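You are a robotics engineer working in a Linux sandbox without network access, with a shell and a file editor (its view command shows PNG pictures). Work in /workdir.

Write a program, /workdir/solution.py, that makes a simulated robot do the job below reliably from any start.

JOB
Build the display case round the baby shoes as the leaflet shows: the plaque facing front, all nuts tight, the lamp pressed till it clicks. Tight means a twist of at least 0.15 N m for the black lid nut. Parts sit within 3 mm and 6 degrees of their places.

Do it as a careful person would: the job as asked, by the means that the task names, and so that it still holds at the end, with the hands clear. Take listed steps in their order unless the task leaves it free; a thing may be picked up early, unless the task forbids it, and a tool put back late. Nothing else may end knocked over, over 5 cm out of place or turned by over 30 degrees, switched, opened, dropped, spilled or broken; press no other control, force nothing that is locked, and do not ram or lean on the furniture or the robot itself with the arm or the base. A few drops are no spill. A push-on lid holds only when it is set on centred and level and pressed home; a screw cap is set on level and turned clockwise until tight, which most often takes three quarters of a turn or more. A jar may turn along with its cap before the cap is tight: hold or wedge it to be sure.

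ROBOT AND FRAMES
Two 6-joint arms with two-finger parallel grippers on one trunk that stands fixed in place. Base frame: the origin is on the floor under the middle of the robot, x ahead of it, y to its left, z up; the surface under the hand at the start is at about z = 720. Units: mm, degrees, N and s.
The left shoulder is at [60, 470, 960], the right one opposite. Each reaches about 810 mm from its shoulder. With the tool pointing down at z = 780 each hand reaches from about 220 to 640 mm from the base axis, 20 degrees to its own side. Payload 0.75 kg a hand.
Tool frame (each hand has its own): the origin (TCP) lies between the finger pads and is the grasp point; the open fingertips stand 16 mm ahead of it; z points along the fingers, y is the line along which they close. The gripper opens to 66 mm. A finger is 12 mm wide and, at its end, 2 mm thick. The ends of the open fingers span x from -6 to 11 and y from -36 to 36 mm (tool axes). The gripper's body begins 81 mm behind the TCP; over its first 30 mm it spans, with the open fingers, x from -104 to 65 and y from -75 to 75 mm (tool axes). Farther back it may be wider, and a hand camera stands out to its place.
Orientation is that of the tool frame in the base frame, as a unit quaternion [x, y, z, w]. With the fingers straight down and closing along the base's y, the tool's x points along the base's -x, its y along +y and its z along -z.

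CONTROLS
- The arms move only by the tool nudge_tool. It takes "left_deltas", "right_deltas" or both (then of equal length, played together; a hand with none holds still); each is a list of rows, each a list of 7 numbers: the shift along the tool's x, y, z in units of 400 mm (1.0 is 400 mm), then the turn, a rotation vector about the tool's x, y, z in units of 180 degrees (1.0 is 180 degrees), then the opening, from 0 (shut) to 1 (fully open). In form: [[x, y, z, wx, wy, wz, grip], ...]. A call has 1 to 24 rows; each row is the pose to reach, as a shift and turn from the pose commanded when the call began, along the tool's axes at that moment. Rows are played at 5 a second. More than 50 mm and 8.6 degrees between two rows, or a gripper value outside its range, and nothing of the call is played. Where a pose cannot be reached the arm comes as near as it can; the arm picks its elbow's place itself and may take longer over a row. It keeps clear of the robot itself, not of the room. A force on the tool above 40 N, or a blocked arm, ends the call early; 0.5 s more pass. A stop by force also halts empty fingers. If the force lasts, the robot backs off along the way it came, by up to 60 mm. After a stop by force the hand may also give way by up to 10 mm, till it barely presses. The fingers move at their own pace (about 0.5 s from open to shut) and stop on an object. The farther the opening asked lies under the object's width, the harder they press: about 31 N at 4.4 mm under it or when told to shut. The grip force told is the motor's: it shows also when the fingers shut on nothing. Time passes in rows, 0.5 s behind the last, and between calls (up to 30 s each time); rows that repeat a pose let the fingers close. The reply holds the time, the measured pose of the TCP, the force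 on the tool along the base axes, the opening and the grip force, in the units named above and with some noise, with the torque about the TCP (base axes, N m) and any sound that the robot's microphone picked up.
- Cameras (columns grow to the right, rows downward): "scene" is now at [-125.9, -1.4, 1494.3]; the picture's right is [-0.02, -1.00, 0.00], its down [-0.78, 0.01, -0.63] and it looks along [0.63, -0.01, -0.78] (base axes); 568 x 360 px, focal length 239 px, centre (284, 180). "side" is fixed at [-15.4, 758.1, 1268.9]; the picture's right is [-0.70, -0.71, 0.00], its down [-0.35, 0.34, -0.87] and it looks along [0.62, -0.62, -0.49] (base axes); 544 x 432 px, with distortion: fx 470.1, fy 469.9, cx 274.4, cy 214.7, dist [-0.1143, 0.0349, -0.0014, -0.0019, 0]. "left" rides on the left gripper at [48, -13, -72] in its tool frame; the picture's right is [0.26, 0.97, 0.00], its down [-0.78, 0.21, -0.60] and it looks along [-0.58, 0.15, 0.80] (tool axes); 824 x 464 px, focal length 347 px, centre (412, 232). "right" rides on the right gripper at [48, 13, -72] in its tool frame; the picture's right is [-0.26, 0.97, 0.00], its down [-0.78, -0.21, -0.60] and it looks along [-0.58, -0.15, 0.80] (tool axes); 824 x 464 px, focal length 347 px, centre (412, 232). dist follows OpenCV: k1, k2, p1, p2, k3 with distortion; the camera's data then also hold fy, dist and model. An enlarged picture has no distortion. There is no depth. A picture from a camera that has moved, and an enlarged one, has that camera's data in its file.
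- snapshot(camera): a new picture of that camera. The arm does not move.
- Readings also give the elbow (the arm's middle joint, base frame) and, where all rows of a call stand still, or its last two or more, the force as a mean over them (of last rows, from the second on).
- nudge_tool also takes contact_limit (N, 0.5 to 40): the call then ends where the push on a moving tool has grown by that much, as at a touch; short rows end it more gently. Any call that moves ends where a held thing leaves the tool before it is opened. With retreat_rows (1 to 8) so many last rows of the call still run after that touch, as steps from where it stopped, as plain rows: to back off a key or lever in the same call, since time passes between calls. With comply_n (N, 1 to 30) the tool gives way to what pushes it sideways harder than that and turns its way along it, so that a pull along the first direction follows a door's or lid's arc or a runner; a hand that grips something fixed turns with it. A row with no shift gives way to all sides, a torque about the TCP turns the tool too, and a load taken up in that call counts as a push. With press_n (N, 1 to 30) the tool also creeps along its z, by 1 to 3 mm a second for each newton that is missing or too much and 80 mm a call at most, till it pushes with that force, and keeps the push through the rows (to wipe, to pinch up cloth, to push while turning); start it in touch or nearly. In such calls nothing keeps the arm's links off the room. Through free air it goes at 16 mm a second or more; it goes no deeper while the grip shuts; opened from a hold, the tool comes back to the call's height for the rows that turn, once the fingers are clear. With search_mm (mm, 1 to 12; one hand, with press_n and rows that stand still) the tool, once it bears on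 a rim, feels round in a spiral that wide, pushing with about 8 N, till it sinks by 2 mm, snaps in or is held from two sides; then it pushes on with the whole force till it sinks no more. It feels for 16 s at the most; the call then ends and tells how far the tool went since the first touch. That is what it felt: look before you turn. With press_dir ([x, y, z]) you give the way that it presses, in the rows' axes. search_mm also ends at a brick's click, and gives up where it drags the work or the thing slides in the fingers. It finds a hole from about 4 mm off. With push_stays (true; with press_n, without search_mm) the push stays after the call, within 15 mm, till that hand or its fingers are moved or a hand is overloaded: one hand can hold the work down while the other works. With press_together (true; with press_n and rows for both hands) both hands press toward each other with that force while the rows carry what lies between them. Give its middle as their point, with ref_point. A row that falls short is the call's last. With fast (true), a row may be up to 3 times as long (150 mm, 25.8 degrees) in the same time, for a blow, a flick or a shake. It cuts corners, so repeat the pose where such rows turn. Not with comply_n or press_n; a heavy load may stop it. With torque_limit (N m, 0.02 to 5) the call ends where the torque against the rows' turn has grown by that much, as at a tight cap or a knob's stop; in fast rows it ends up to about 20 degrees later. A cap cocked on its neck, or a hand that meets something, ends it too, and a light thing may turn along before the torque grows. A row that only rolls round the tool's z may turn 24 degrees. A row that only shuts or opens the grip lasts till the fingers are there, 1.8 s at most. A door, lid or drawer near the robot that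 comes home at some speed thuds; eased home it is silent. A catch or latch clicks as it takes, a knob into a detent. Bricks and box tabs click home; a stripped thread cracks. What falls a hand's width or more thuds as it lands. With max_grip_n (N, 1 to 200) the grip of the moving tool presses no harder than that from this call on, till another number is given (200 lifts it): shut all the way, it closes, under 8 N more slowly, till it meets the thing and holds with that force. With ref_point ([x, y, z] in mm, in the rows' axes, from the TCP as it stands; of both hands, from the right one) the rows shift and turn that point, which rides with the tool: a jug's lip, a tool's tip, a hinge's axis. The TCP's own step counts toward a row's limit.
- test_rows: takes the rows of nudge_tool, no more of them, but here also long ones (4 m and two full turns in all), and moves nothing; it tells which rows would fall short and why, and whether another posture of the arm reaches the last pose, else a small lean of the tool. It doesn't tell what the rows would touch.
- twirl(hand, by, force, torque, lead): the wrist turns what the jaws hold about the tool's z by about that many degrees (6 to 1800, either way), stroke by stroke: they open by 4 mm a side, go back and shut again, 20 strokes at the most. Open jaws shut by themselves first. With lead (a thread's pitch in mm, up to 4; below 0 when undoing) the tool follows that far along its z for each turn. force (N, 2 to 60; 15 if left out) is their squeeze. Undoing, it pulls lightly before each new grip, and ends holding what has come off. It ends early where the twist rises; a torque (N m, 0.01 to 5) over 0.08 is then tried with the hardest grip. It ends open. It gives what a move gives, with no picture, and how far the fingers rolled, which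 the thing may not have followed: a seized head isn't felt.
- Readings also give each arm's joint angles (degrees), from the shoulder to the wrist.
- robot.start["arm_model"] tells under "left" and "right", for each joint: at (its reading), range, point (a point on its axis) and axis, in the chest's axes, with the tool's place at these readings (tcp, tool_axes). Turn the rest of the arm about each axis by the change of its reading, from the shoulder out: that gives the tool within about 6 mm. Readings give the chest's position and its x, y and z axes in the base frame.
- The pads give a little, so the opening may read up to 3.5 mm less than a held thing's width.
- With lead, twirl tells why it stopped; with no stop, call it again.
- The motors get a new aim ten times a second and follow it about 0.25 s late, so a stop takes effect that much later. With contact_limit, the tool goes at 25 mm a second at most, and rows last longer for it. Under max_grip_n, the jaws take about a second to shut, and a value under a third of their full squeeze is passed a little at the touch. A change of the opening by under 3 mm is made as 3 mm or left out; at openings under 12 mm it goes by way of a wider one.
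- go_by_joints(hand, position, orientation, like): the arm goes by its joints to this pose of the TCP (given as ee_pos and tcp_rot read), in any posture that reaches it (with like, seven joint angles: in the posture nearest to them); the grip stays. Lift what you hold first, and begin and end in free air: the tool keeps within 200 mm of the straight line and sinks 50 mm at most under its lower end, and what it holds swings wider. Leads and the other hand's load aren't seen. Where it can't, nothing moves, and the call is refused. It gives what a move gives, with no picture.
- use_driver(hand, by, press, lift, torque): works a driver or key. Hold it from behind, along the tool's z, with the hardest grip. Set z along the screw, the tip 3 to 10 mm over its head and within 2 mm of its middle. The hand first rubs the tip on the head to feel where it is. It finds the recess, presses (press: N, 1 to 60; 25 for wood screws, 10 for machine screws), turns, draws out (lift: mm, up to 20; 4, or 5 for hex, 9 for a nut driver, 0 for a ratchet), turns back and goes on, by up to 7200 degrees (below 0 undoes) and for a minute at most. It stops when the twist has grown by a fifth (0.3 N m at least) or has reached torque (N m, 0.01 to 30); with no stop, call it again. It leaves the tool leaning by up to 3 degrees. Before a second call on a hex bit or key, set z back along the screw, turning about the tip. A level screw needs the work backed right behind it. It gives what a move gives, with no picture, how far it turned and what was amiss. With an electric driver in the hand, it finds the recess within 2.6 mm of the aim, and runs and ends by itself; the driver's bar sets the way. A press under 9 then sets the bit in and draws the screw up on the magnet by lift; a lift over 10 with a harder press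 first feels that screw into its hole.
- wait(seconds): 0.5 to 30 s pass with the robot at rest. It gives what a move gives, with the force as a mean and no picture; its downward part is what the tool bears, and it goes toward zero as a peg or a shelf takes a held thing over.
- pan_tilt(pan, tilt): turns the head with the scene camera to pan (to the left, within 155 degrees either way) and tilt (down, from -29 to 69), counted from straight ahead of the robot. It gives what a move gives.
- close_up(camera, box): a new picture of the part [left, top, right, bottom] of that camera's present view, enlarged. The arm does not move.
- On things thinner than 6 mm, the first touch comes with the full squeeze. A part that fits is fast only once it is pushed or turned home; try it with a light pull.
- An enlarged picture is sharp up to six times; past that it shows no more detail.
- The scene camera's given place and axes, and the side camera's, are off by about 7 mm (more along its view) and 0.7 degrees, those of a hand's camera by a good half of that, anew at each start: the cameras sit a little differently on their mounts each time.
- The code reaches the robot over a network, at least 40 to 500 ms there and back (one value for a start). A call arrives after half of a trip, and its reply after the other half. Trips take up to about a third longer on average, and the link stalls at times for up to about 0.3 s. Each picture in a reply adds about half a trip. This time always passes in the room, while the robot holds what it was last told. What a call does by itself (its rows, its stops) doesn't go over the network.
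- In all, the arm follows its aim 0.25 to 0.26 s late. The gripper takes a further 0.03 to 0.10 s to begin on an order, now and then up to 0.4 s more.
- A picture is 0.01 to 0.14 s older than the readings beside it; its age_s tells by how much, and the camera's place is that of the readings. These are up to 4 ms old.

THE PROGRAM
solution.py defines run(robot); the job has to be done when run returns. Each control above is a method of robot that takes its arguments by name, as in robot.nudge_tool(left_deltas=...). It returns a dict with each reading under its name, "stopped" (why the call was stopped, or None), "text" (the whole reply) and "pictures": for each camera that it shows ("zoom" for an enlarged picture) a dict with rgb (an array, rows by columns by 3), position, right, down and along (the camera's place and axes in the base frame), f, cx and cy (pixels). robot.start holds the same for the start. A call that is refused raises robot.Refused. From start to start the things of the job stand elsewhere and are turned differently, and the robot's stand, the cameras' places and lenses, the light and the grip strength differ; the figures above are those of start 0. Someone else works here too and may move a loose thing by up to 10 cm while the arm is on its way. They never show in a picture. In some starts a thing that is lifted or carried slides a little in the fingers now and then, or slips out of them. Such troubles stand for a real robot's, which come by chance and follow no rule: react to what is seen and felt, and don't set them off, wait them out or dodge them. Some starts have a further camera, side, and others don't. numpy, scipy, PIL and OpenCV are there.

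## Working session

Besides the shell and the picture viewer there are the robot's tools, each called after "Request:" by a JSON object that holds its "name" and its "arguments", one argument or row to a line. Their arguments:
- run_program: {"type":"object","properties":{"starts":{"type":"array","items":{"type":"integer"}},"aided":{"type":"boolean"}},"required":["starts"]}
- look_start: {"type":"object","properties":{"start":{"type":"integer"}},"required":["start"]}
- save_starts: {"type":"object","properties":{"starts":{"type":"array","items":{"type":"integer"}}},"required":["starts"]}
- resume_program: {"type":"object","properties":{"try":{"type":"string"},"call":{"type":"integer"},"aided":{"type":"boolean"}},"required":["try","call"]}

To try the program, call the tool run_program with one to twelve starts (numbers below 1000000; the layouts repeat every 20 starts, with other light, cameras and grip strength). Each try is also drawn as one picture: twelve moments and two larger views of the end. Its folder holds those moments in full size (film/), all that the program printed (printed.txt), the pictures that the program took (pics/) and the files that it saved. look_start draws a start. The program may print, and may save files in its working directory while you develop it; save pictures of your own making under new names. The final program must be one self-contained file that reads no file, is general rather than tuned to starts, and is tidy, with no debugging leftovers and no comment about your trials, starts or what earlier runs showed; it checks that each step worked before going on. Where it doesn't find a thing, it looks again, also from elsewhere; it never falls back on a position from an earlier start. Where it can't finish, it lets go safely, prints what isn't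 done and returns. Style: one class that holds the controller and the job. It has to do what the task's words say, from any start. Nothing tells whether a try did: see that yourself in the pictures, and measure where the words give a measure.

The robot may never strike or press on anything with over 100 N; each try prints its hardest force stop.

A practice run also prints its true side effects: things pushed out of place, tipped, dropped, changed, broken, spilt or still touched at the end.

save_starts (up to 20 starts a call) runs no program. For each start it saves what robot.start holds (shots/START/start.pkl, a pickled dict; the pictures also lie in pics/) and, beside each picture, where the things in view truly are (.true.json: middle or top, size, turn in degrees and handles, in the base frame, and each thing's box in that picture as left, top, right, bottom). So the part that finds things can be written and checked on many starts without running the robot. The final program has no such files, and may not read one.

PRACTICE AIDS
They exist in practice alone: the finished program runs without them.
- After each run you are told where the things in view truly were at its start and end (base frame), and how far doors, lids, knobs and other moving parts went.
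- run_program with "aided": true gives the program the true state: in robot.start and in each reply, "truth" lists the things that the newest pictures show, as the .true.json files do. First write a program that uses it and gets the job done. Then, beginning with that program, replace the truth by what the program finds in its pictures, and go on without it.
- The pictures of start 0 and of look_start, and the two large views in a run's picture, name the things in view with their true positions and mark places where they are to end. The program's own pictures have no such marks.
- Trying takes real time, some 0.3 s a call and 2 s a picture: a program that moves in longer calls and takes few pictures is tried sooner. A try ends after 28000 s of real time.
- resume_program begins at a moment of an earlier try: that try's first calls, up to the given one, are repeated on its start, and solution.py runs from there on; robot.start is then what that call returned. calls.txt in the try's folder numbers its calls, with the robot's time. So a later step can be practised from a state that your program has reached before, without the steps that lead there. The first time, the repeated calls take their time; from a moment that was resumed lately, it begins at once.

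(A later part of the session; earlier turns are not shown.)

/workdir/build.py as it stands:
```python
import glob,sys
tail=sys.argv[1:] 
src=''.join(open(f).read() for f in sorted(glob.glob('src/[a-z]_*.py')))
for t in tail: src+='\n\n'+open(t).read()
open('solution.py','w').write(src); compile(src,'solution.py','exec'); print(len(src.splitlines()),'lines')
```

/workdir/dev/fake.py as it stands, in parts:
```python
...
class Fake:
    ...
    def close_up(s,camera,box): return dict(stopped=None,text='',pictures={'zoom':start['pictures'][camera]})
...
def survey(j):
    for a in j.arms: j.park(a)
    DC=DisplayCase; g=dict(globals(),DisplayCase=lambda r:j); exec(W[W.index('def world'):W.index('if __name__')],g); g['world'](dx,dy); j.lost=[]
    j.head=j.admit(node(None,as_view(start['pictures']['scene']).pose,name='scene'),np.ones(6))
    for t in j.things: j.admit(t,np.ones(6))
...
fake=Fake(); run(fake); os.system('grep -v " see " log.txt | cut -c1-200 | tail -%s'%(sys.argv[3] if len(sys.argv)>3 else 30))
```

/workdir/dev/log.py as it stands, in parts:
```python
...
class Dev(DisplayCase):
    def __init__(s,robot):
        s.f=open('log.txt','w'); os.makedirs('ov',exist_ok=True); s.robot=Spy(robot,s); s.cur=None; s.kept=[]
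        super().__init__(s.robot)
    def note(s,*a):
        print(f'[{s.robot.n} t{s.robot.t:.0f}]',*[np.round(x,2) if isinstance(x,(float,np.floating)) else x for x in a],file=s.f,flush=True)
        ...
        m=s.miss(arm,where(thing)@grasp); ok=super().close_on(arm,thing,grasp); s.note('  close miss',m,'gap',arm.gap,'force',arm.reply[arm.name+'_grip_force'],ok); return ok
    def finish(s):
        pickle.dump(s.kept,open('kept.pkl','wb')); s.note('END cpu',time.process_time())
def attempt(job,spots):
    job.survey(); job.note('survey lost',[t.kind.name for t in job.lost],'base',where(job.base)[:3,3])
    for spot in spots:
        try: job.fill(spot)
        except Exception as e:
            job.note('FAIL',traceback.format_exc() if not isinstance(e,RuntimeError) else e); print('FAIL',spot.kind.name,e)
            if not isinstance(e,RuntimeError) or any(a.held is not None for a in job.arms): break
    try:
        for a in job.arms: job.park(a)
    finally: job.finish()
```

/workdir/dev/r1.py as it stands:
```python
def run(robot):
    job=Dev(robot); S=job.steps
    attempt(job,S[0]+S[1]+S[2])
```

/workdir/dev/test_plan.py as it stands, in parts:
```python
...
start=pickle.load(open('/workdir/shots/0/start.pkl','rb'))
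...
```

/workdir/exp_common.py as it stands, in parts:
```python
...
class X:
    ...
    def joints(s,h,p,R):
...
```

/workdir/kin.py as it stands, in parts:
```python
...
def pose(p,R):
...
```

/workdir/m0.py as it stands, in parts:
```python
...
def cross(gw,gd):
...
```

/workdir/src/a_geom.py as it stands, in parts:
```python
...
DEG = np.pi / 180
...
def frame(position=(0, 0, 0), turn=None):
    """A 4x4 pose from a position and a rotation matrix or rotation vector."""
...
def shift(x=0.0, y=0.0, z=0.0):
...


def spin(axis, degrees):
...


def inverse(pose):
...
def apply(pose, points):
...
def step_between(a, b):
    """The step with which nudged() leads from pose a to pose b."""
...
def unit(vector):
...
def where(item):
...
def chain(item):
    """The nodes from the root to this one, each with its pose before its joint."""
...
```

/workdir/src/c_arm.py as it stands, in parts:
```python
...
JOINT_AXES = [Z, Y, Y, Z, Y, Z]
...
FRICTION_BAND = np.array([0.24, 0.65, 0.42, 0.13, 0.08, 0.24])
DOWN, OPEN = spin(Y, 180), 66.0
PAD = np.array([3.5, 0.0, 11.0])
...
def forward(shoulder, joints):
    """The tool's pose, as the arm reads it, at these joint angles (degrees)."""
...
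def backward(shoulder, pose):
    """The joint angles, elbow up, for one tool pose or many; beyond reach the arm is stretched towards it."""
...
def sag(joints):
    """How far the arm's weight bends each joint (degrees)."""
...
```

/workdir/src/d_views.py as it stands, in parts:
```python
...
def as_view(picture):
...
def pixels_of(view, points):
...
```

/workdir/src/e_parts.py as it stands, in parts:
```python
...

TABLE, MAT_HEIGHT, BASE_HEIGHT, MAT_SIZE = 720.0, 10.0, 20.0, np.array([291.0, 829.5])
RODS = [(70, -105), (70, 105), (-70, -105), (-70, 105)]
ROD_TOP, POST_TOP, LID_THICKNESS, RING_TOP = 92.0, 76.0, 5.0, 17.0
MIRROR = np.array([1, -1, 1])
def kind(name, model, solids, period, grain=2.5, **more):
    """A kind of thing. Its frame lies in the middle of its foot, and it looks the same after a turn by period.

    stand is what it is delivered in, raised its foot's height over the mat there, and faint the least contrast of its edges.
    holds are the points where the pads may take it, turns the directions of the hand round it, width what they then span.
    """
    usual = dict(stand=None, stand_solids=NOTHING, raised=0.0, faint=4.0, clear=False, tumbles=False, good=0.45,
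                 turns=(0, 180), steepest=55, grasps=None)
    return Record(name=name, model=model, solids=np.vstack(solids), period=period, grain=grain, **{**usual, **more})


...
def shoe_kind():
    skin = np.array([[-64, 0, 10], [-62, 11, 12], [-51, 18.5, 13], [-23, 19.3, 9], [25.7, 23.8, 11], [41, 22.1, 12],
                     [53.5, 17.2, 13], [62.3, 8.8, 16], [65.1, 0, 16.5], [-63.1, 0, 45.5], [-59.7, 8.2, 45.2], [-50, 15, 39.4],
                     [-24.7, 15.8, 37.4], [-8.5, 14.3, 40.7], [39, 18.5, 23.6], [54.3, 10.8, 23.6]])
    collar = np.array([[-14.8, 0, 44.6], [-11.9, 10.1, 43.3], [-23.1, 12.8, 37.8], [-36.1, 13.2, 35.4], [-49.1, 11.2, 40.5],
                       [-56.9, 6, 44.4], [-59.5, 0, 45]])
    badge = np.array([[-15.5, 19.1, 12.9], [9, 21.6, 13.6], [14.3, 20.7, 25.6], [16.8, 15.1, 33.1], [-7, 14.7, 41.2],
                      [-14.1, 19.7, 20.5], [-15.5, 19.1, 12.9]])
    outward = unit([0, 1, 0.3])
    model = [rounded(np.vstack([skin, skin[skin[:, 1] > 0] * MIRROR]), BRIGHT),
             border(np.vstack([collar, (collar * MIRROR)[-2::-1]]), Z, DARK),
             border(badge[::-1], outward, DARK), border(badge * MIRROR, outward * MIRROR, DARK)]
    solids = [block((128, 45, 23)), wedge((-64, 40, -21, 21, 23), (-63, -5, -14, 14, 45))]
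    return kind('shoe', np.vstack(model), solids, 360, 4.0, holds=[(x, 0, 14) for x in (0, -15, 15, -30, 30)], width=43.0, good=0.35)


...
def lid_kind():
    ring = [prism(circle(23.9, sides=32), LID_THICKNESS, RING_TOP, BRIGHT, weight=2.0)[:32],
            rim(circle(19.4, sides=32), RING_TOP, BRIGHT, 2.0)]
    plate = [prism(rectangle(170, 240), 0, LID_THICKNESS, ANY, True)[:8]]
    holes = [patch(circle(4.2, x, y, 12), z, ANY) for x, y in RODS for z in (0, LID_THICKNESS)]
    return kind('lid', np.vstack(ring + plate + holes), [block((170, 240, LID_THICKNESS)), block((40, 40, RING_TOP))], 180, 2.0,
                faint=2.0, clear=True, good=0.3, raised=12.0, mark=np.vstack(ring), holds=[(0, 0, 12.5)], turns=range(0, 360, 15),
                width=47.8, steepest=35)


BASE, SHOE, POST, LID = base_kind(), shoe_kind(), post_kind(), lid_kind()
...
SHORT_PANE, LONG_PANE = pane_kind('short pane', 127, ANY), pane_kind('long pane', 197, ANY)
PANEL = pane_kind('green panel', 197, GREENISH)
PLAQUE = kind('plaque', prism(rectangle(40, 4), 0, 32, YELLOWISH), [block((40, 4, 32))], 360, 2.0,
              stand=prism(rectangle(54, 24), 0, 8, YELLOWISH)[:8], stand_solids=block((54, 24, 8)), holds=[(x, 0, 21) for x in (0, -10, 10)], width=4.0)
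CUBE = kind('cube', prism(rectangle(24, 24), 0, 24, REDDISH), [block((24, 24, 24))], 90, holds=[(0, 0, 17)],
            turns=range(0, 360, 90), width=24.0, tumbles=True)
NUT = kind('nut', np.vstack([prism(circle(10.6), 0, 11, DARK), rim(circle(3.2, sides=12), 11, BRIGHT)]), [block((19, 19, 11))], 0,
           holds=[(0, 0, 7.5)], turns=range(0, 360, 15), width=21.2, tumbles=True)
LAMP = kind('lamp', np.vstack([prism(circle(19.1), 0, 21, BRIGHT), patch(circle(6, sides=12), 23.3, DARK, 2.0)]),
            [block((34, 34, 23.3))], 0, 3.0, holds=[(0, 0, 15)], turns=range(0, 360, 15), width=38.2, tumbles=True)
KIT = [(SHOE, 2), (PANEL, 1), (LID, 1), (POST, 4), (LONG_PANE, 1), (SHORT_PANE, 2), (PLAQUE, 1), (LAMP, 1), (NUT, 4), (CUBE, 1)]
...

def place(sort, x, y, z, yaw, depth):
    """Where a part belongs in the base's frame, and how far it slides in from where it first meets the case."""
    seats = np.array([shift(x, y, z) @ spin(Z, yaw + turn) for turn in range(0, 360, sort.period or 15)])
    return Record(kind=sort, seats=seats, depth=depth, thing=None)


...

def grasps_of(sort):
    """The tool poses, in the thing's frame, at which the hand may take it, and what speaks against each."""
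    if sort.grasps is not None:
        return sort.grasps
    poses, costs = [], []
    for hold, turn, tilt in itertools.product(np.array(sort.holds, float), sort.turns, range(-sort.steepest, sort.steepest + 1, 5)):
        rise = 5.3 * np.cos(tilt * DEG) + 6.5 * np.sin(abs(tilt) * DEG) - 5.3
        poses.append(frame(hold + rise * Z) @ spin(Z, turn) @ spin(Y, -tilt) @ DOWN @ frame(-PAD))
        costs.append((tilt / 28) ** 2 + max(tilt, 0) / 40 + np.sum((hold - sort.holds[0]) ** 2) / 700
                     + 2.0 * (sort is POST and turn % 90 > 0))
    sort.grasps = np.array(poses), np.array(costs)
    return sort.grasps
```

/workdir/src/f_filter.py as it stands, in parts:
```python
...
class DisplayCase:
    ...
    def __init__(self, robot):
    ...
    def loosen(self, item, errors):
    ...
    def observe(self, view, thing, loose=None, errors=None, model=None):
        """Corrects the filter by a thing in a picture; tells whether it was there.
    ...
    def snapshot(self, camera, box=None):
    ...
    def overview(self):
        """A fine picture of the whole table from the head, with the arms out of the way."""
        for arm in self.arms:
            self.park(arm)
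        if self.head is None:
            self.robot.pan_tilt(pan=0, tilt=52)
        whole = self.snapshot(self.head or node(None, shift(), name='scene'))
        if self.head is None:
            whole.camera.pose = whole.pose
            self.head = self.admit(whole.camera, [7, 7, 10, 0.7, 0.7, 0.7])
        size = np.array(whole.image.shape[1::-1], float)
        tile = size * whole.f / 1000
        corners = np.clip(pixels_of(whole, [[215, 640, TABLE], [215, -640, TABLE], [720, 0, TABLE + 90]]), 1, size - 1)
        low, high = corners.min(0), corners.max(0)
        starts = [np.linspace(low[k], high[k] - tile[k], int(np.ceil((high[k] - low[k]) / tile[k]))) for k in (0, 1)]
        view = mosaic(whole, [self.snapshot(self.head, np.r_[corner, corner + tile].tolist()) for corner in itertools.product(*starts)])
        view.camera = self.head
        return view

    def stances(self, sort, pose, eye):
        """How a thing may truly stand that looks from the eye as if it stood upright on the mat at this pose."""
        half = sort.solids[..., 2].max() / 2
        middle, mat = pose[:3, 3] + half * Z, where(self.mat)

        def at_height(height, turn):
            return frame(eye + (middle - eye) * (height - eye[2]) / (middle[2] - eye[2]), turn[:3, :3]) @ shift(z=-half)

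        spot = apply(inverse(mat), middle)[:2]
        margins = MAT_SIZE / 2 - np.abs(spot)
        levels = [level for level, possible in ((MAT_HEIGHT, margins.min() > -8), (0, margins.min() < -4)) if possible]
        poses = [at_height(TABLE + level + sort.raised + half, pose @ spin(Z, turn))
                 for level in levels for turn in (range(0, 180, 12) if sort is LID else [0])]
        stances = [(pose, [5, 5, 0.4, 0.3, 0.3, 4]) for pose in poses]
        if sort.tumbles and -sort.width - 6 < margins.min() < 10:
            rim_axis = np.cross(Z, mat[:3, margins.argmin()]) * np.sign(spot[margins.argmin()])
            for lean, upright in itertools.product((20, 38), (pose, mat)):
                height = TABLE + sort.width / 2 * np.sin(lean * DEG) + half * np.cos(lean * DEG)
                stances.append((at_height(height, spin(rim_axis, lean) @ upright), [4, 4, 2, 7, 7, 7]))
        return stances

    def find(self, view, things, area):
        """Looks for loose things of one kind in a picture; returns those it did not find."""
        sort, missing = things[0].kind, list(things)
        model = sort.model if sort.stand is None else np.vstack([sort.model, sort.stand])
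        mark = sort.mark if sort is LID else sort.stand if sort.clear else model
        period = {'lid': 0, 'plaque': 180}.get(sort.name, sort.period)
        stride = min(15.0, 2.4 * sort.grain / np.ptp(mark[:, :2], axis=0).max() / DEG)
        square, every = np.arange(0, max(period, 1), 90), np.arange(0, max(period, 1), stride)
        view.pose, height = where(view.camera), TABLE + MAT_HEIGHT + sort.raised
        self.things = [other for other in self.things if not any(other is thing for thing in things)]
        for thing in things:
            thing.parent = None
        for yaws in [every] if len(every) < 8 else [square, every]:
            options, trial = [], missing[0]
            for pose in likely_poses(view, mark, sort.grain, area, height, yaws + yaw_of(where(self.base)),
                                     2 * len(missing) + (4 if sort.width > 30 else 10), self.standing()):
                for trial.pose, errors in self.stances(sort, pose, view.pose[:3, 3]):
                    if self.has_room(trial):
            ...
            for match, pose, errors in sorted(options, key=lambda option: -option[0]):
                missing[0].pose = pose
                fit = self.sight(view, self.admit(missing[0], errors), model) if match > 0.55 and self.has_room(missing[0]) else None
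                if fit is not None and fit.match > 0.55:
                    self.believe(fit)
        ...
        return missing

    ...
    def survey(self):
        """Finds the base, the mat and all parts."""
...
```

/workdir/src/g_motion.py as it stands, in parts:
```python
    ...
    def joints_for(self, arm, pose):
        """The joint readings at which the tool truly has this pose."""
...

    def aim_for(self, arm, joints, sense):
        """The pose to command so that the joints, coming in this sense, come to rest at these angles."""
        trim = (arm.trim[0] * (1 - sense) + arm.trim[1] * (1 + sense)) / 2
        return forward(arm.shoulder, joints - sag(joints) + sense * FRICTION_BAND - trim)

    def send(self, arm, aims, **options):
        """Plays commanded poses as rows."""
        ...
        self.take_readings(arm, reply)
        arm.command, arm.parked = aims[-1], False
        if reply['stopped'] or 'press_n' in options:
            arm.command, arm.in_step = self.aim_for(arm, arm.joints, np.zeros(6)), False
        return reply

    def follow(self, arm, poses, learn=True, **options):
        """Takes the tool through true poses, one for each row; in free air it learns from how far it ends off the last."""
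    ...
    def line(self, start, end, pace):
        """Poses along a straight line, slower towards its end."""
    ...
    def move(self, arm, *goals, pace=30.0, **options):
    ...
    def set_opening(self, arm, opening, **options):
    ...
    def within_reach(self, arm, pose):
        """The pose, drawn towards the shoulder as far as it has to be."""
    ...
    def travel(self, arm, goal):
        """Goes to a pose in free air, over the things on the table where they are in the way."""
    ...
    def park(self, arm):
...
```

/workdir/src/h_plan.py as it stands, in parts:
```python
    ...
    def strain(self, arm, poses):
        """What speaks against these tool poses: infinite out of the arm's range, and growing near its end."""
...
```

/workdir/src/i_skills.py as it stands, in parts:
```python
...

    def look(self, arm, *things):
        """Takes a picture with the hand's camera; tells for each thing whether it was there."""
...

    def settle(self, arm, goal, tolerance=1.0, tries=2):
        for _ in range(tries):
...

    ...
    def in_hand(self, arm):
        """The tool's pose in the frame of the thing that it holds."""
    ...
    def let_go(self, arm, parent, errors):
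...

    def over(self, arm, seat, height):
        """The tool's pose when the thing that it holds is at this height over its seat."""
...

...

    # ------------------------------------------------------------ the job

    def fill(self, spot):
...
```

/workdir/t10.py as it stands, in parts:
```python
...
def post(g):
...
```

View /tmp/a.jpg

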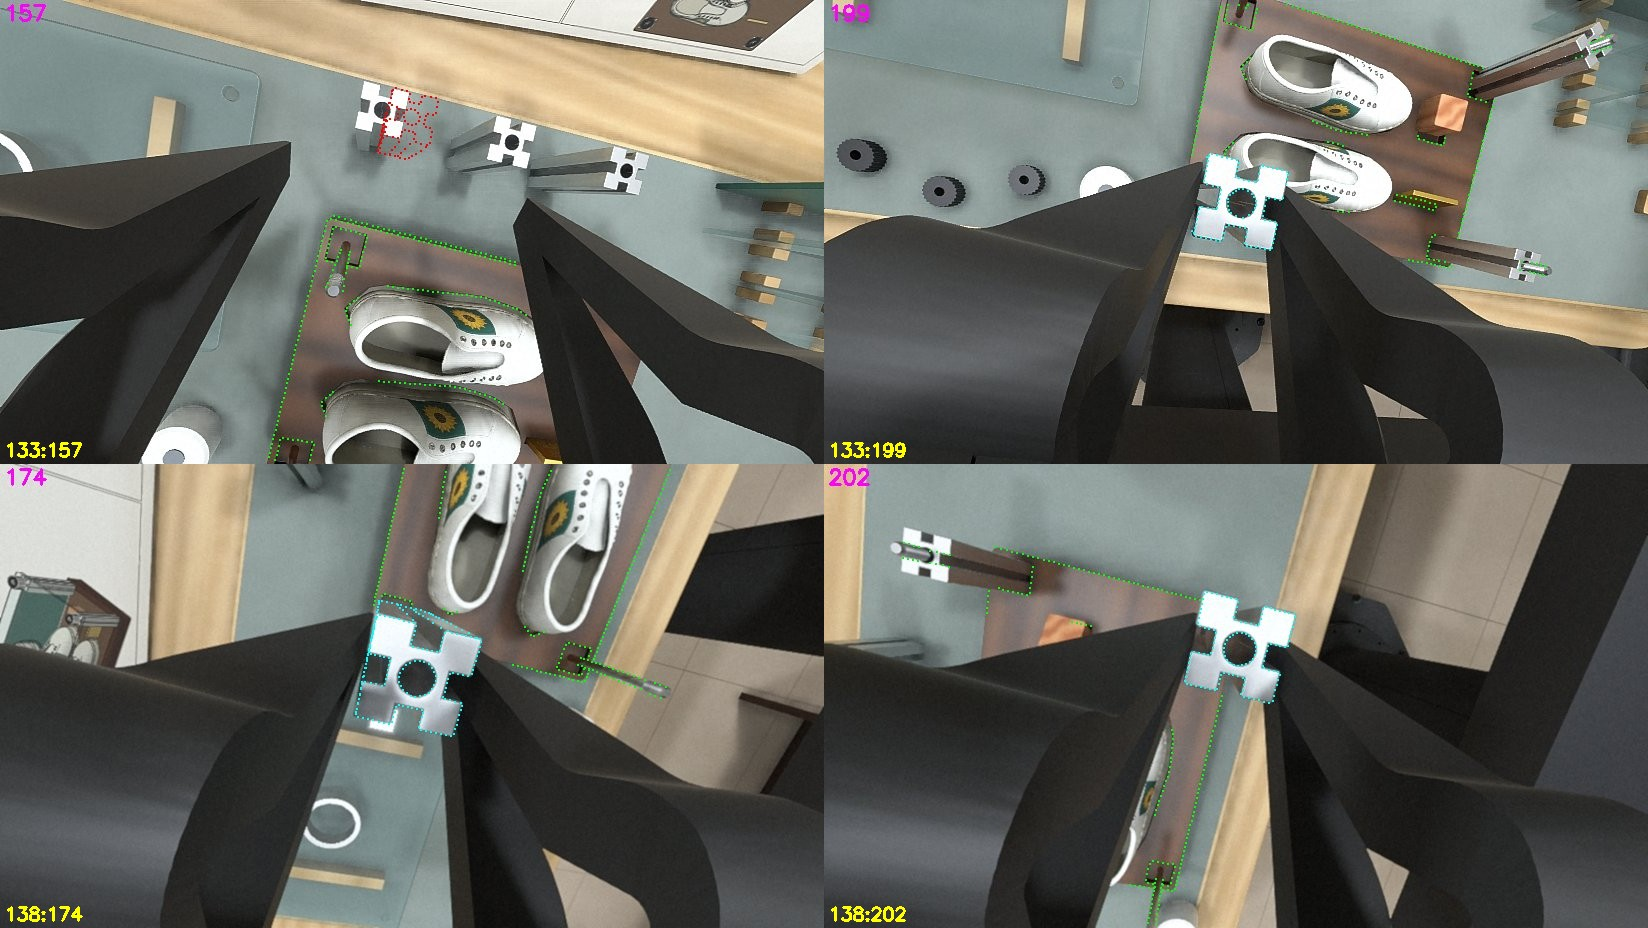

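```bash
cd /workdir && grep -l '"dist"' shots/*/pics/*.json | sed 's/.*_//' | sort | uniq -c; python3 - <<'E'
import re
def sub(f,a,b,n=1):
    s=open(f).read(); assert a in s,(f,a); open(f,'w').write(s.replace(a,b) if n==0 else s.replace(a,b,n))
e='src/e_parts.py'
sub(e,'720.0, 10.0, 20.0,','720.0, 10.0, 22.0,')
sub(e,'= 92.0, 76.0, 5.0, 17.0','= 92.0, 76.5, 5.0, 17.0')
s=open(e).read(); i=s.index('def place('); j=s.index('def grasps_of')
s=s[:i]+'''def place(sort, x, y, z, yaw, *mouths):
    """Where a part belongs in the base's frame; at the heights mouths over that seat it has to find an opening."""
    seats = np.array([shift(x, y, z) @ spin(Z, yaw + turn) for turn in range(0, 360, sort.period or 15)])
    return Record(kind=sort, seats=seats, mouths=mouths, depth=max(mouths, default=0), guides=[], thing=None)


def leaflet_steps():
    """The places to be filled, step by step; a place's guides are those whose parts form its opening."""
    posts = [place(POST, x, y, -4.5, 0, ROD_TOP + 4.5, 4.5) for x, y in RODS]
    panes = [place(sort, x, y, 0, yaw, POST_TOP) for sort, x, y, yaw in
             ((PANEL, 70, 0, 90), (SHORT_PANE, 0, 105, 0), (SHORT_PANE, 0, -105, 0), (LONG_PANE, -70, 0, 90))]
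    for pane in panes:
        pane.guides = sorted(posts, key=lambda post: np.linalg.norm(post.seats[0, :2, 3] - pane.seats[0, :2, 3]))[:2]
    lid, roof = place(LID, 0, 0, POST_TOP, 0, ROD_TOP - POST_TOP), POST_TOP + LID_THICKNESS
    lamp = place(LAMP, 0, 0, roof, 0, RING_TOP - LID_THICKNESS)
    lamp.guides = [lid]
    return [[place(SHOE, x, 26, -4, -90, 4) for x in (32, -32)],
            [place(PLAQUE, -36, -71, -8, -90, 8), place(CUBE, 28, -71, -8, 0, 8)],
            posts, panes, [lid], [place(NUT, x, y, roof, 0, ROD_TOP - roof) for x, y in RODS], [lamp]]


'''+s[j:]
open(e,'w').write(s)
sub(e,"turns=(0, 180), steepest=55, grasps=None)","turns=(0, 180), steepest=55, grasps=None, feet=[(0, 0, 0)], play=0.7)")
sub(e,"width=47.8, steepest=35)","width=47.8, steepest=35, feet=[(x, y, 0) for x, y in RODS], play=1.1)")
sub(e,"holds=[(0, 0, 15)], turns=range(0, 360, 15), width=38.2","holds=[(0, 0, 17)], turns=range(0, 360, 15), width=38.2")
sub(e,"width=43.0, good=0.35)","width=43.0, good=0.35,\n                feet=[(60, 0, 0), (-60, 0, 0)], play=1.5)")
sub('src/h_plan.py',"yaw, 0)\n","yaw)\n")
sub('src/c_arm.py',"DOWN, OPEN =","# How firmly each joint's motor holds its aim (N m a degree).\nSTIFFNESS = np.array([1.2, 4.1, 3.9, 1.0, 2.4, 0.25])\nDOWN, OPEN =")
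g='src/g_motion.py'
sub(g,'''    def aim_for(self, arm, joints, sense):
        """The pose to command so that the joints, coming in this sense, come to rest at these angles."""
        trim = (arm.trim[0] * (1 - sense) + arm.trim[1] * (1 + sense)) / 2
        return forward(arm.shoulder, joints - sag(joints) + sense * FRICTION_BAND - trim)
''','''    def aim_for(self, arm, joints, sense, push=0.0):
        """The pose to command so that the joints, coming in this sense, rest at these angles and the tool pushes down (N)."""
        trim = (arm.trim[0] * (1 - sense) + arm.trim[1] * (1 + sense)) / 2
        aim = joints - sag(joints) + sense * FRICTION_BAND - trim
        if push:
            tip = apply(where(arm.tool), PAD)
            levers = [np.cross(pose[:3, :3] @ axis, tip - pose[:3, 3])[2] for (_, pose), axis in zip(chain(arm.tool), JOINT_AXES)]
            aim -= push * np.array(levers) / 1000 / STIFFNESS
        return forward(arm.shoulder, aim)
''')
sub(g,"        arm.command, arm.parked = aims[-1], False\n        if reply['stopped'] or 'press_n' in options:\n","        arm.command, arm.parked = aims[-1], False\n        if reply['stopped']:\n")
f='src/f_filter.py'
sub(f,'''    def stances(''','''    def close_up(self, *things):
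        """The head's enlarged picture of these things."""
        head = self.head.view
        head.pose = where(self.head)
        pixels = pixels_of(head, np.vstack([apply(where(thing), thing.kind.solids) for thing in things]).reshape(-1, 3))
        size = np.array(head.image.shape[1::-1], float)
        tile = size * np.clip(np.max((np.ptp(pixels, axis=0) + 6) / size), 1 / 6, 1)
        corner = np.clip((pixels.min(0) + pixels.max(0) - tile) / 2, 0, size - tile)
        return self.snapshot(self.head, np.r_[corner, corner + tile].tolist())

    def stances(''')
sub(f,"            whole.camera.pose = whole.pose\n","            whole.camera.pose, whole.camera.view = whole.pose, whole\n")
sub(f,'''                missing[0].pose = pose
''','''                facing_away = sort is PLAQUE and (inverse(pose) @ view.pose)[1, 3] > 0
                missing[0].pose = pose @ spin(Z, 180 * facing_away)
''')
s=open('src/i_skills.py').read(); i=s.index('    def look('); j=s.index('    def settle(')
s=s[:i]+'''    def check(self, view, things):
        """Corrects the filter by a picture; tells for each thing whether it was there."""
        self.observe(view, self.base, self.base, [4, 4, 0, 0, 0, 2])
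        holders = {id(arm.held): arm for arm in self.arms}
        return np.array([self.observe(view, thing, holders[id(thing)].grip, [3, 0.3, 3, 1, 6, 1]) if id(thing) in holders
                         else self.observe(view, thing, thing, [4, 4, 1, 2, 2, 6]) for thing in things], bool)

    def look(self, arm, *things):
        return self.check(self.snapshot(arm.camera), things)

    def study(self, arm, *things):
        """Looks at things on or over the base with the head and with a hand."""
        return self.check(self.close_up(self.base, *things), things) | self.look(arm, *things)

'''+s[j:]
i=s.index('    def over(')
s=s[:i]+'''    def carrying(self, arm, pose):
        """The tool's pose when the thing that it holds has this pose in the base's frame."""
        return where(self.base) @ pose @ self.in_hand(arm)

    def on_base(self, thing):
        return inverse(where(self.base)) @ where(thing)

    def offset(self, thing, seat):
        """The step from a seat to where the thing is, in the base's axes."""
        upright = frame(seat[:3, 3])
        return step_between(upright, self.on_base(thing) @ inverse(seat) @ upright)

    def guided(self, spot, seat):
        """The seat, moved as far as the parts that form its opening lie off their own."""
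        if not spot.guides:
            return seat
        level = seat[2, 3] + spot.depth
        meant = np.array([np.r_[guide.seats[0, :2, 3], level] for guide in spot.guides])
        found = np.array([apply(self.on_base(guide.thing), Z * (level - guide.seats[0, 2, 3])) for guide in spot.guides])
        turn = np.cross(unit(meant[0] - meant[-1]), unit(found[0] - found[-1]))[2]
        return shift(*(found - meant).mean(0)[:2]) @ seat @ frame(turn=Z * turn)

    def touched(self, arm):
        """Allows for what may have given way at a touch."""
        self.loosen(self.base, [0.3, 0.3, 0, 0, 0, 0.15])
        self.loosen(arm.grip, [0.15, 0, 0.15, 0.1, 0.6, 0.1])

    def feel_in(self, arm, up, down, feet, spread, pivot=(0, 0, 0), watch=()):
        """Lowers the held thing from the pose up to the pose down until its feet go in; tells whether they did.

        Each try is made where the opening most likely lies, given where the feet have met its rim so far. spread is the
        doubt about the opening, as a shift along the thing's x and y and a turn about the pivot.
        """
        thing, feet = arm.held, np.array(feet, float)
        about = up @ frame(pivot)
        draws = np.random.default_rng(0).normal(size=(300, 3)) * spread * np.repeat([1, 2], 150)[:, None]
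        guesses = [about @ shift(x, y) @ spin(Z, yaw) @ inverse(about) for x, y, yaw in np.vstack([np.zeros(3), draws])]
        openings = np.array([apply(guess @ down, feet)[:, :2] for guess in guesses])
        near = np.exp(-np.linalg.norm(openings[:, None] - openings, axis=3).max(2) ** 2 / thing.kind.play ** 2 / 2)
        odds, sunk = np.ones(len(guesses)), apply(down, feet)[:, 2].mean() + 2.6
        for attempt in range(20):
            aside = guesses[(near @ odds).argmax() if attempt else 0]
            self.follow(arm, [self.carrying(arm, shift(z=2.5) @ aside @ up)], learn=attempt == 0)
            self.follow(arm, [self.carrying(arm, aside @ up)] * 2)
            self.follow(arm, self.line(self.carrying(arm, aside @ up), self.carrying(arm, aside @ down), 3), learn=False)
            self.touched(arm)
            if watch or attempt % 4 == 3:
                self.study(arm, *watch, thing)
            landed = apply(self.on_base(thing), feet)
            self.note('  hop', attempt, 'aim', (apply(aside @ down, feet) - apply(down, feet))[0, :2], 'landed', (landed - apply(down, feet)).ravel(), 'F', arm.reply[arm.name + '_force'])
            if landed[:, 2].mean() < sunk:
                return True
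            odds *= 1 - 0.85 * np.exp(-(np.linalg.norm(openings - landed[:, :2], axis=2).max(1) / thing.kind.play) ** 4)
        return False

    def feel_in_level(self, arm, seat, mouth):
        feet = arm.held.kind.feet
        yaw = 0.5 / np.abs(feet).max() / DEG if len(feet) > 1 else 0
        return self.feel_in(arm, shift(z=mouth + 2) @ seat, shift(z=mouth - 4.5) @ seat, feet, [0.5, 0.5, yaw])

    def feel_in_by_ends(self, arm, seat, mouth):
        """Puts one corner of a pane into its groove, holds it in there and lowers the other."""
        half = arm.held.kind.solids[..., 0].max()

        def leaning(end, along, height, rise):
            return seat @ shift(end * half + end * along, 0, mouth + height) @ spin(Y, end * rise / (2 * half) / DEG) @ shift(-end * half)

        end = min((1, -1), key=lambda end: self.strain(arm, self.carrying(arm, leaning(end, 0, 4, 10))))
        first, second, watch = (end * half, 0, 0), (-end * half, 0, 0), [self.base]
        return (self.feel_in(arm, leaning(end, -1.0, 2, 10), leaning(end, -1.0, -5, 10), [first], [0.3, 0.6, 0], watch=watch)
                and self.feel_in(arm, leaning(end, 1.0, -6, 8.5), leaning(end, 1.0, -6, 0), [second], [0, 0, 0.35 / half / DEG], first, watch))

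    def lower(self, arm, seat, height):
        """Lowers the held thing in steps to this height over its seat; tells whether it came along."""
        thing, now = arm.held, self.offset(arm.held, seat)[2]
        for goal in np.linspace(now, height, int(np.ceil(max(now - height, 1) / 14)) + 1)[1:]:
            self.move(arm, self.carrying(arm, shift(z=goal) @ seat), pace=6, learn=False)
            self.touched(arm)
            self.note('  lower', goal, self.offset(thing, seat), 'F', arm.reply[arm.name + '_force'])
            if self.offset(thing, seat)[2] > max(goal, 0) + 3.5:
                return False
        return True

    def insert(self, arm, spot, seat):
        """Brings the held thing down into its seat."""
        thing, guides = arm.held, [guide.thing for guide in spot.guides]
        self.travel(arm, self.carrying(arm, shift(z=spot.depth + 30) @ seat))
        self.study(arm, *guides, thing)
        self.move(arm, self.within_reach(arm, self.carrying(arm, shift(z=spot.depth + 10) @ seat)), pace=8)
        self.study(arm, *guides, thing)
        for mouth in spot.mouths:
            feel_in = self.feel_in_by_ends if len(guides) == 2 else self.feel_in_level
            if mouth < spot.depth:
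                self.lower(arm, seat, mouth + 5)
                self.study(arm, thing)
            if not feel_in(arm, self.guided(spot, seat), mouth):
                raise RuntimeError(f'the {thing.kind.name} does not go in')
        if thing.kind is not NUT:
            self.lower(arm, seat, -2.5)
        self.study(arm, thing)
        self.note('seated', self.offset(thing, seat))

    def relax(self, arm):
        """Takes the push off the tool."""
        self.send(arm, [self.aim_for(arm, arm.joints, np.zeros(6))] * 2)

    def release(self, arm, seat):
        thing = arm.held
        self.relax(arm)
        self.let_go(arm, self.base, [1, 1, 1, 1, 1, 1.5])
        self.set_opening(arm, arm.gap + 9)
        above = thing.kind.solids[..., 2].max() - (inverse(where(thing)) @ where(arm.tool))[2, 3] + 36
        self.move(arm, self.within_reach(arm, where(arm.tool) @ shift(z=-above)), pace=14, learn=False)
        self.set_opening(arm, max(arm.opening, 40))
        self.loosen(self.base, [0.5, 0.5, 0, 0, 0, 0.3])
        self.study(arm, thing)
        self.note('released', self.offset(thing, seat))
'''+s[s.index('\n    # ------------------------------------------------------------ the job'):]
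open('src/i_skills.py','w').write(s)
# dev logger
d='dev/log.py'
sub(d,"    def finish(s):",'''    def follow(s,arm,poses,learn=True,**o):
        q0,tr=arm.joints.copy(),arm.trim.copy(); r=super().follow(arm,poses,learn,**o)
        s.moves.append(dict(n=s.robot.n,arm=arm.name,q0=q0,want=s.joints_for(arm,poses[-1]),prev=s.joints_for(arm,poses[-2]) if len(poses)>1 else q0,got=arm.joints.copy(),aim=backward(arm.shoulder,arm.command),trim=tr,learn=learn,miss=where(arm.tool)[:3,3]-poses[-1][:3,3],k=len(poses),held=arm.held and arm.held.kind.name,F=r[arm.name+'_force'],M=r[arm.name+'_torque'],step=arm.in_step))
        return r
    def save(s):
        class P(pickle.Pickler):
            def persistent_id(_,o): return next((k for k,v in globals().items() if v is o),None) if isinstance(o,Record) and hasattr(o,'period') else None
        for a in s.arms: a.reply={k:v for k,v in a.reply.items() if k!='pictures'}
        P(open(f'ck{s.robot.n}.pkl','wb')).dump(({k:v for k,v in vars(s).items() if k not in('f','robot','cur','kept','last','moves','steps')},[[p.thing for p in st] for st in s.steps],s.robot.n))
    def load(s,path):
        class U(pickle.Unpickler):
            def persistent_load(_,k): return globals()[k]
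        d,th,s.robot.n=U(open(path,'rb')).load(); vars(s).update(d)
        for st,t in zip(s.steps,th):
            for p,x in zip(st,t): p.thing=x
    def finish(s):
        pickle.dump(s.moves,open('moves.pkl','wb'))''')
sub(d,"s.kept=[]\n","s.kept=[]; s.moves=[]\n")
sub(d,"        super().__init__(s.robot)\n","        if 'scene' not in robot.start.get('pictures',{}): robot.start['pictures']=pickle.load(open('/workdir/shots/0/start.pkl','rb'))['pictures']\n        super().__init__(s.robot)\n")
s=open(d).read(); s=s[:s.index('def attempt')]+'''def attempt(job,spots,resume=None):
    if resume: job.load(resume)
    else: job.survey(); job.note('survey lost',[t.kind.name for t in job.lost],'base',where(job.base)[:3,3])
    for spot in spots:
        if spot.thing is not None: continue
        job.save()
        try: job.fill(spot)
        except Exception as e:
            job.note('FAIL',traceback.format_exc() if not isinstance(e,RuntimeError) else e); print('FAIL',spot.kind.name,e)
            if not isinstance(e,RuntimeError) or any(a.held is not None for a in job.arms): break
    job.save()
    try:
        for a in job.arms:
            if a.held is None: job.park(a)
    finally: job.finish()
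'''
open(d,'w').write(s)
open('dev/r1.py','w').write("def run(robot):\n    job=Dev(robot); S=job.steps\n    attempt(job,sum(S[:5],[]))\n")
sub('dev/fake.py',"name='scene'),np.ones(6))","name='scene',view=as_view(start['pictures']['scene'])),np.ones(6))")
E
python3 build.py dev/log.py dev/r1.py && python3 dev/fake.py -100 -100 40
```

```text
     20 side.json
1446 lines
[375 t442]   hop 0 aim [-0.  0.] landed [ 0.7  0.7 -2.1] F [0, 0, 0]
[376 t443]   lower 56.74 [-1.5  1.1 53.1  0.3  0.3 -0.1] F [0, 0, 0]
[377 t445]   lower 44.89 [-1.4  1.3 41.3  0.3  0.4 -0.1] F [0, 0, 0]
[378 t446]   lower 33.04 [-1.6  1.3 29.4  0.3  0.4 -0.1] F [0, 0, 0]
[379 t448]   lower 21.19 [-1.6  1.4 17.6  0.3  0.4 -0.1] F [0, 0, 0]
[380 t449]   lower 9.35 [-1.7  1.4  5.7  0.3  0.4 -0.1] F [0, 0, 0]
[381 t450]   lower -2.5 [-1.8  1.5 -6.1  0.3  0.4 -0.1] F [0, 0, 0]
[383 t450] seated [-1.8  1.5 -6.1  0.3  0.4 -0.1]
[389 t456] released [-2.   1.7 -6.5  0.4  0.4 -0.1]
[389 t456] PLAN short pane [   0. -105.    0.] right tilt 0.0 hold [ 0.  0. 57.] cost 0.19  
[397 t469]   close miss [-0.2 -0.4  0.3  0.  -0.   0. ] gap 4.0 force 0 True
[410 t480]   hop 0 aim [0. 0.] landed [-1.1 -0.7 -2.2] F [0, 0, 0]
[415 t484]   hop 0 aim [0. 0.] landed [-0.6  0.4  1. ] F [0, 0, 0]
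[416 t486]   lower 59.31 [-0.7 -1.1 56.5 -0.2  0.3 -0. ] F [0, 0, 0]
[417 t487]   lower 46.94 [-0.9 -1.  44.1 -0.3  0.2  0. ] F [0, 0, 0]
[418 t489]   lower 34.58 [-0.9 -1.2 31.8 -0.2  0.2 -0. ] F [0, 0, 0]
[419 t490]   lower 22.22 [-1.  -1.2 19.4 -0.2  0.2 -0. ] F [0, 0, 0]
[420 t491]   lower 9.86 [-1.  -1.2  7.  -0.3  0.2 -0. ] F [0, 0, 0]
[421 t493]   lower -2.5 [-1.1 -1.3 -5.3 -0.3  0.3 -0. ] F [0, 0, 0]
[423 t493] seated [-1.1 -1.3 -5.3 -0.3  0.3 -0. ]
[429 t498] released [-0.9 -1.4 -5.5 -0.3  0.3 -0. ]
[429 t498] PLAN long pane [-70.   0.   0.] right tilt 0.0 hold [ 0.  0. 57.] cost 0.16  
[436 t507]   close miss [-0.  -0.   0.4 -0.   0.   0. ] gap 4.0 force 0 True
[449 t519]   hop 0 aim [0. 0.] landed [-0.6 -0.5 -1.5] F [0, 0, 0]
[454 t522]   hop 0 aim [0. 0.] landed [-1.5  0.8 -1.7] F [0, 0, 0]
[455 t524]   lower 57.13 [-0.7 -1.1 54.4 -0.3  0.2  0. ] F [0, 0, 0]
[456 t525]   lower 45.2 [-1.2 -0.9 42.4 -0.3  0.2  0. ] F [0, 0, 0]
[457 t527]   lower 33.28 [-1.  -1.1 30.5 -0.3  0.2  0. ] F [0, 0, 0]
[458 t528]   lower 21.35 [-1.1 -1.1 18.6 -0.3  0.2  0. ] F [0, 0, 0]
[459 t529]   lower 9.43 [-1.1 -1.2  6.6 -0.3  0.2  0. ] F [0, 0, 0]
[460 t531]   lower -2.5 [-1.2 -1.2 -5.3 -0.3  0.2  0. ] F [0, 0, 0]
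[462 t531] seated [-1.2 -1.2 -5.3 -0.3  0.2  0. ]
[468 t536] released [-1.8 -1.2 -5.9 -0.3  0.2  0.1]
[468 t536] PLAN lid [ 0.   0.  76.5] left tilt 5.0 hold [ 0.  0. 13.] cost 0.33  
[477 t550]   close miss [ 1.2  1.5 -3.8 -0.1 -0.2 -0.4] gap 47.8 force 0 True
[488 t561]   hop 0 aim [0. 0.] landed [-0.6  0.6 -3.  -0.5  0.6 -2.2 -0.6  0.6 -2.6 -0.5  0.6 -1.8] F [0, 0, 0]
[489 t562]   lower -2.5 [-0.6  0.8 -5.6  0.3  0.2  0. ] F [0, 0, 0]
[491 t562] seated [-0.6  0.8 -5.6  0.3  0.2  0. ]
[497 t567] released [-0.6  0.6 -5.6  0.2  0.2 -0. ]
[498 t572] END cpu 7.09
```

```bash
cd /workdir && sed -i 's/self.follow(arm, \[self.carrying(arm, aside @ up)\] \* 2)/self.follow(arm, [self.carrying(arm, aside @ up)])/' src/i_skills.py && python3 build.py dev/log.py dev/r1.py
```

```text
1446 lines
```

Request:
{"name": "run_program", "arguments": {
  "starts": [145,150,158,154]
}}

```text
start 145: the program ran to its end; ended at 623 s after 517 calls; force stops 0; side effects: none; picture: runs/014_start145/film.png
truly, at the start (base frame, mm): baby shoe middle [403.0, -235.0, 754.0], turned -90.0 degrees; baby shoe middle [325.0, -235.0, 754.0], turned -90.0 degrees; cedar cube middle [453.0, -402.0, 742.0], turned 21.0 degrees; brass plaque middle [398.0, -365.0, 746.0], turned -90.0 degrees; grooved corner post middle [545.0, 90.0, 771.0], turned -90.0 degrees; grooved corner post middle [545.0, 30.0, 771.0], turned -90.0 degrees; grooved corner post middle [545.0, -30.0, 771.0], turned -90.0 degrees; grooved corner post middle [545.0, -90.0, 771.0], turned -90.0 degrees; green back panel middle [568.0, -270.0, 768.0], turned -90.0 degrees; long clear pane middle [533.0, -270.0, 768.0], turned -90.0 degrees; short clear pane middle [498.0, -270.0, 768.0],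 turned -90.0 degrees; short clear pane middle [463.0, -270.0, 768.0], turned -90.0 degrees; clear case lid middle [478.0, 280.0, 751.0], turned -90.0 degrees; black lid nut middle [325.0, 373.0, 736.0], turned -90.0 degrees; black lid nut middle [328.0, 339.0, 736.0], turned -90.0 degrees; black lid nut middle [322.0, 300.0, 736.0], turned -135.0 degrees
truly, at the end (base frame, mm): baby shoe middle [367.0, 28.0, 773.0], turned -90.0 degrees; baby shoe middle [430.0, 27.0, 773.0], turned -91.0 degrees; cedar cube middle [426.0, -71.0, 756.0], turned -180.0 degrees; brass plaque middle [362.0, -71.0, 760.0], turned -90.0 degrees; grooved corner post middle [468.0, 105.0, 788.0], turned -180.0 degrees; grooved corner post middle [328.0, 105.0, 788.0], turned 90.0 degrees; grooved corner post middle [328.0, -105.0, 788.0], turned 90.0 degrees; grooved corner post middle [468.0, -105.0, 788.0], turned 1.0 degrees; green back panel middle [467.0, 0.0, 790.0], turned -90.0 degrees; long clear pane middle [327.0, 0.0, 790.0], turned -90.0 degrees; short clear pane middle [397.0, -105.0, 790.0], turned 180.0 degrees; short clear pane middle [398.0, 105.0, 790.0], turned 180.0 degrees; clear case lid middle [398.0, 0.0, 837.0], turned 90.0 degrees; black lid nut middle [325.0, 373.0, 736.0], turned -90.0 degrees; black lid nut middle [328.0, 339.0, 736.0], turned -90.0 degrees; black lid nut middle [322.0, 300.0, 736.0], turned -135.0 degrees

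start 150: the program ran to its end; ended at 652 s after 572 calls; force stops 0; side effects: none; picture: runs/014_start150/film.png
truly, at the start (base frame, mm): baby shoe middle [403.0, -185.0, 754.0], turned -90.0 degrees; baby shoe middle [325.0, -185.0, 754.0], turned -90.0 degrees; cedar cube middle [464.0, -97.0, 742.0], turned -174.0 degrees; brass plaque middle [398.0, -315.0, 746.0], turned -90.0 degrees; grooved corner post middle [545.0, 140.0, 771.0], turned -90.0 degrees; grooved corner post middle [545.0, 80.0, 771.0], turned -90.0 degrees; grooved corner post middle [545.0, 20.0, 771.0], turned -90.0 degrees; grooved corner post middle [545.0, -40.0, 771.0], turned -90.0 degrees; green back panel middle [568.0, -220.0, 768.0], turned -90.0 degrees; long clear pane middle [533.0, -220.0, 768.0], turned -90.0 degrees; short clear pane middle [498.0, -220.0, 768.0], turned -90.0 degrees; short clear pane middle [463.0, -220.0, 768.0], turned -90.0 degrees; clear case lid middle [478.0, 330.0, 751.0], turned -90.0 degrees; black lid nut middle [346.0, 428.0, 736.0], turned -22.0 degrees; black lid nut middle [328.0, 389.0, 736.0], turned -90.0 degrees; black lid nut middle [330.0, 346.0, 736.0], turned -11.0 degrees
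truly, at the end (base frame, mm): baby shoe middle [366.0, 77.0, 772.0], turned -90.0 degrees; baby shoe middle [431.0, 77.0, 772.0], turned -90.0 degrees; cedar cube middle [426.0, -21.0, 756.0], turned 90.0 degrees; brass plaque middle [362.0, -22.0, 760.0], turned -89.0 degrees; grooved corner post middle [468.0, 155.0, 788.0], turned 90.0 degrees; grooved corner post middle [328.0, -55.0, 788.0], turned 178.0 degrees; grooved corner post middle [328.0, 155.0, 788.0], turned 2.0 degrees; grooved corner post middle [468.0, -55.0, 788.0], turned -90.0 degrees; green back panel middle [468.0, 49.0, 790.0], turned -90.0 degrees; long clear pane middle [328.0, 50.0, 790.0], turned 90.0 degrees; short clear pane middle [398.0, -56.0, 790.0], turned -180.0 degrees; short clear pane middle [398.0, 155.0, 790.0], turned 180.0 degrees; clear case lid middle [398.0, 49.0, 837.0], turned -90.0 degrees; black lid nut middle [346.0, 428.0, 736.0], turned -22.0 degrees; black lid nut middle [328.0, 389.0, 736.0], turned -90.0 degrees; black lid nut middle [330.0, 346.0, 736.0], turned -11.0 degrees

start 158: the program ran to its end; ended at 775 s after 492 calls; force stops 0; side effects: none; picture: runs/014_start158/film.png
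truly, at the start (base frame, mm): baby shoe middle [453.0, -185.0, 754.0], turned -90.0 degrees; baby shoe middle [375.0, -185.0, 754.0], turned -90.0 degrees; cedar cube middle [510.0, -334.0, 742.0], turned 21.0 degrees; brass plaque middle [448.0, -315.0, 746.0], turned -90.0 degrees; grooved corner post middle [595.0, 140.0, 771.0], turned -90.0 degrees; grooved corner post middle [595.0, 80.0, 771.0], turned -90.0 degrees; grooved corner post middle [595.0, 20.0, 771.0], turned -90.0 degrees; grooved corner post middle [595.0, -40.0, 771.0], turned -90.0 degrees; green back panel middle [618.0, -220.0, 768.0], turned -90.0 degrees; long clear pane middle [583.0, -220.0, 768.0], turned -90.0 degrees; short clear pane middle [548.0, -220.0, 768.0], turned -90.0 degrees; short clear pane middle [513.0, -220.0, 768.0], turned -90.0 degrees; clear case lid middle [528.0, 330.0, 751.0], turned -90.0 degrees; black lid nut middle [367.0, 459.0, 736.0], turned 21.0 degrees; black lid nut middle [383.0, 398.0, 736.0], turned 100.0 degrees; black lid nut middle [365.0, 352.0, 736.0], turned 19.0 degrees
truly, at the end (base frame, mm): baby shoe middle [417.0, 76.0, 772.0], turned -91.0 degrees; baby shoe middle [480.0, 78.0, 772.0], turned -90.0 degrees; cedar cube middle [476.0, -21.0, 756.0], turned -90.0 degrees; brass plaque middle [412.0, -21.0, 760.0], turned -90.0 degrees; grooved corner post middle [518.0, 155.0, 788.0], turned 180.0 degrees; grooved corner post middle [378.0, -55.0, 788.0], turned 179.0 degrees; grooved corner post middle [378.0, 155.0, 788.0], turned -90.0 degrees; grooved corner post middle [518.0, -55.0, 788.0], turned 0.0 degrees; green back panel middle [618.0, -220.0, 768.0], turned -90.0 degrees; long clear pane middle [379.0, 50.0, 790.0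], turned -90.0 degrees; short clear pane middle [449.0, -54.0, 790.0], turned -180.0 degrees; short clear pane middle [448.0, 156.0, 790.0], turned -180.0 degrees; clear case lid middle [448.0, 50.0, 837.0], turned -90.0 degrees; black lid nut middle [367.0, 459.0, 736.0], turned 21.0 degrees; black lid nut middle [383.0, 398.0, 736.0], turned 101.0 degrees; black lid nut middle [365.0, 352.0, 736.0], turned 19.0 degrees
FAIL green panel the green panel is not where it was

start 154: the program ran to its end; ended at 694 s after 539 calls; force stops 2, the hardest at 40 N; side effects: none; picture: runs/014_start154/film.png
truly, at the start (base frame, mm): baby shoe middle [403.0, -335.0, 754.0], turned -90.0 degrees; baby shoe middle [325.0, -335.0, 754.0], turned -90.0 degrees; cedar cube middle [361.0, -462.0, 742.0], turned 31.0 degrees; brass plaque middle [398.0, -465.0, 746.0], turned -90.0 degrees; grooved corner post middle [545.0, -10.0, 771.0], turned -90.0 degrees; grooved corner post middle [545.0, -70.0, 771.0], turned -90.0 degrees; grooved corner post middle [545.0, -130.0, 771.0], turned -90.0 degrees; grooved corner post middle [545.0, -190.0, 771.0], turned -90.0 degrees; green back panel middle [568.0, -370.0, 768.0], turned -90.0 degrees; long clear pane middle [533.0, -370.0, 768.0], turned -90.0 degrees; short clear pane middle [498.0, -370.0, 768.0], turned -90.0 degrees; short clear pane middle [463.0, -370.0, 768.0], turned -90.0 degrees; clear case lid middle [478.0, 180.0, 751.0], turned -90.0 degrees; black lid nut middle [328.0, 292.0, 736.0], turned -90.0 degrees; black lid nut middle [328.0, 239.0, 736.0], turned -90.0 degrees; black lid nut middle [328.0, 186.0, 736.0], turned -90.0 degrees
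truly, at the end (base frame, mm): baby shoe middle [371.0, -64.0, 772.0], turned -86.0 degrees; baby shoe middle [436.0, -61.0, 772.0], turned -86.0 degrees; cedar cube middle [436.0, -159.0, 756.0], turned 4.0 degrees; brass plaque middle [372.0, -163.0, 760.0], turned -87.0 degrees; grooved corner post middle [328.0, 11.0, 788.0], turned -174.0 degrees; grooved corner post middle [341.0, -199.0, 788.0], turned 92.0 degrees; grooved corner post middle [468.0, 19.0, 788.0], turned -86.0 degrees; grooved corner post middle [480.0, -190.0, 788.0], turned -86.0 degrees; green back panel middle [474.0, -85.0, 790.0], turned -87.0 degrees; long clear pane middle [386.0, -90.0, 789.0], turned -91.0 degrees; short clear pane middle [411.0, -194.0, 790.0], turned -176.0 degrees; short clear pane middle [381.0, 80.0, 740.0], turned -175.0 degrees; clear case lid middle [404.0, -90.0, 837.0], turned -86.0 degrees; black lid nut middle [328.0, 292.0, 736.0], turned -90.0 degrees; black lid nut middle [328.0, 239.0, 736.0], turned -90.0 degrees; black lid nut middle [328.0, 186.0, 736.0], turned -90.0 degrees
```

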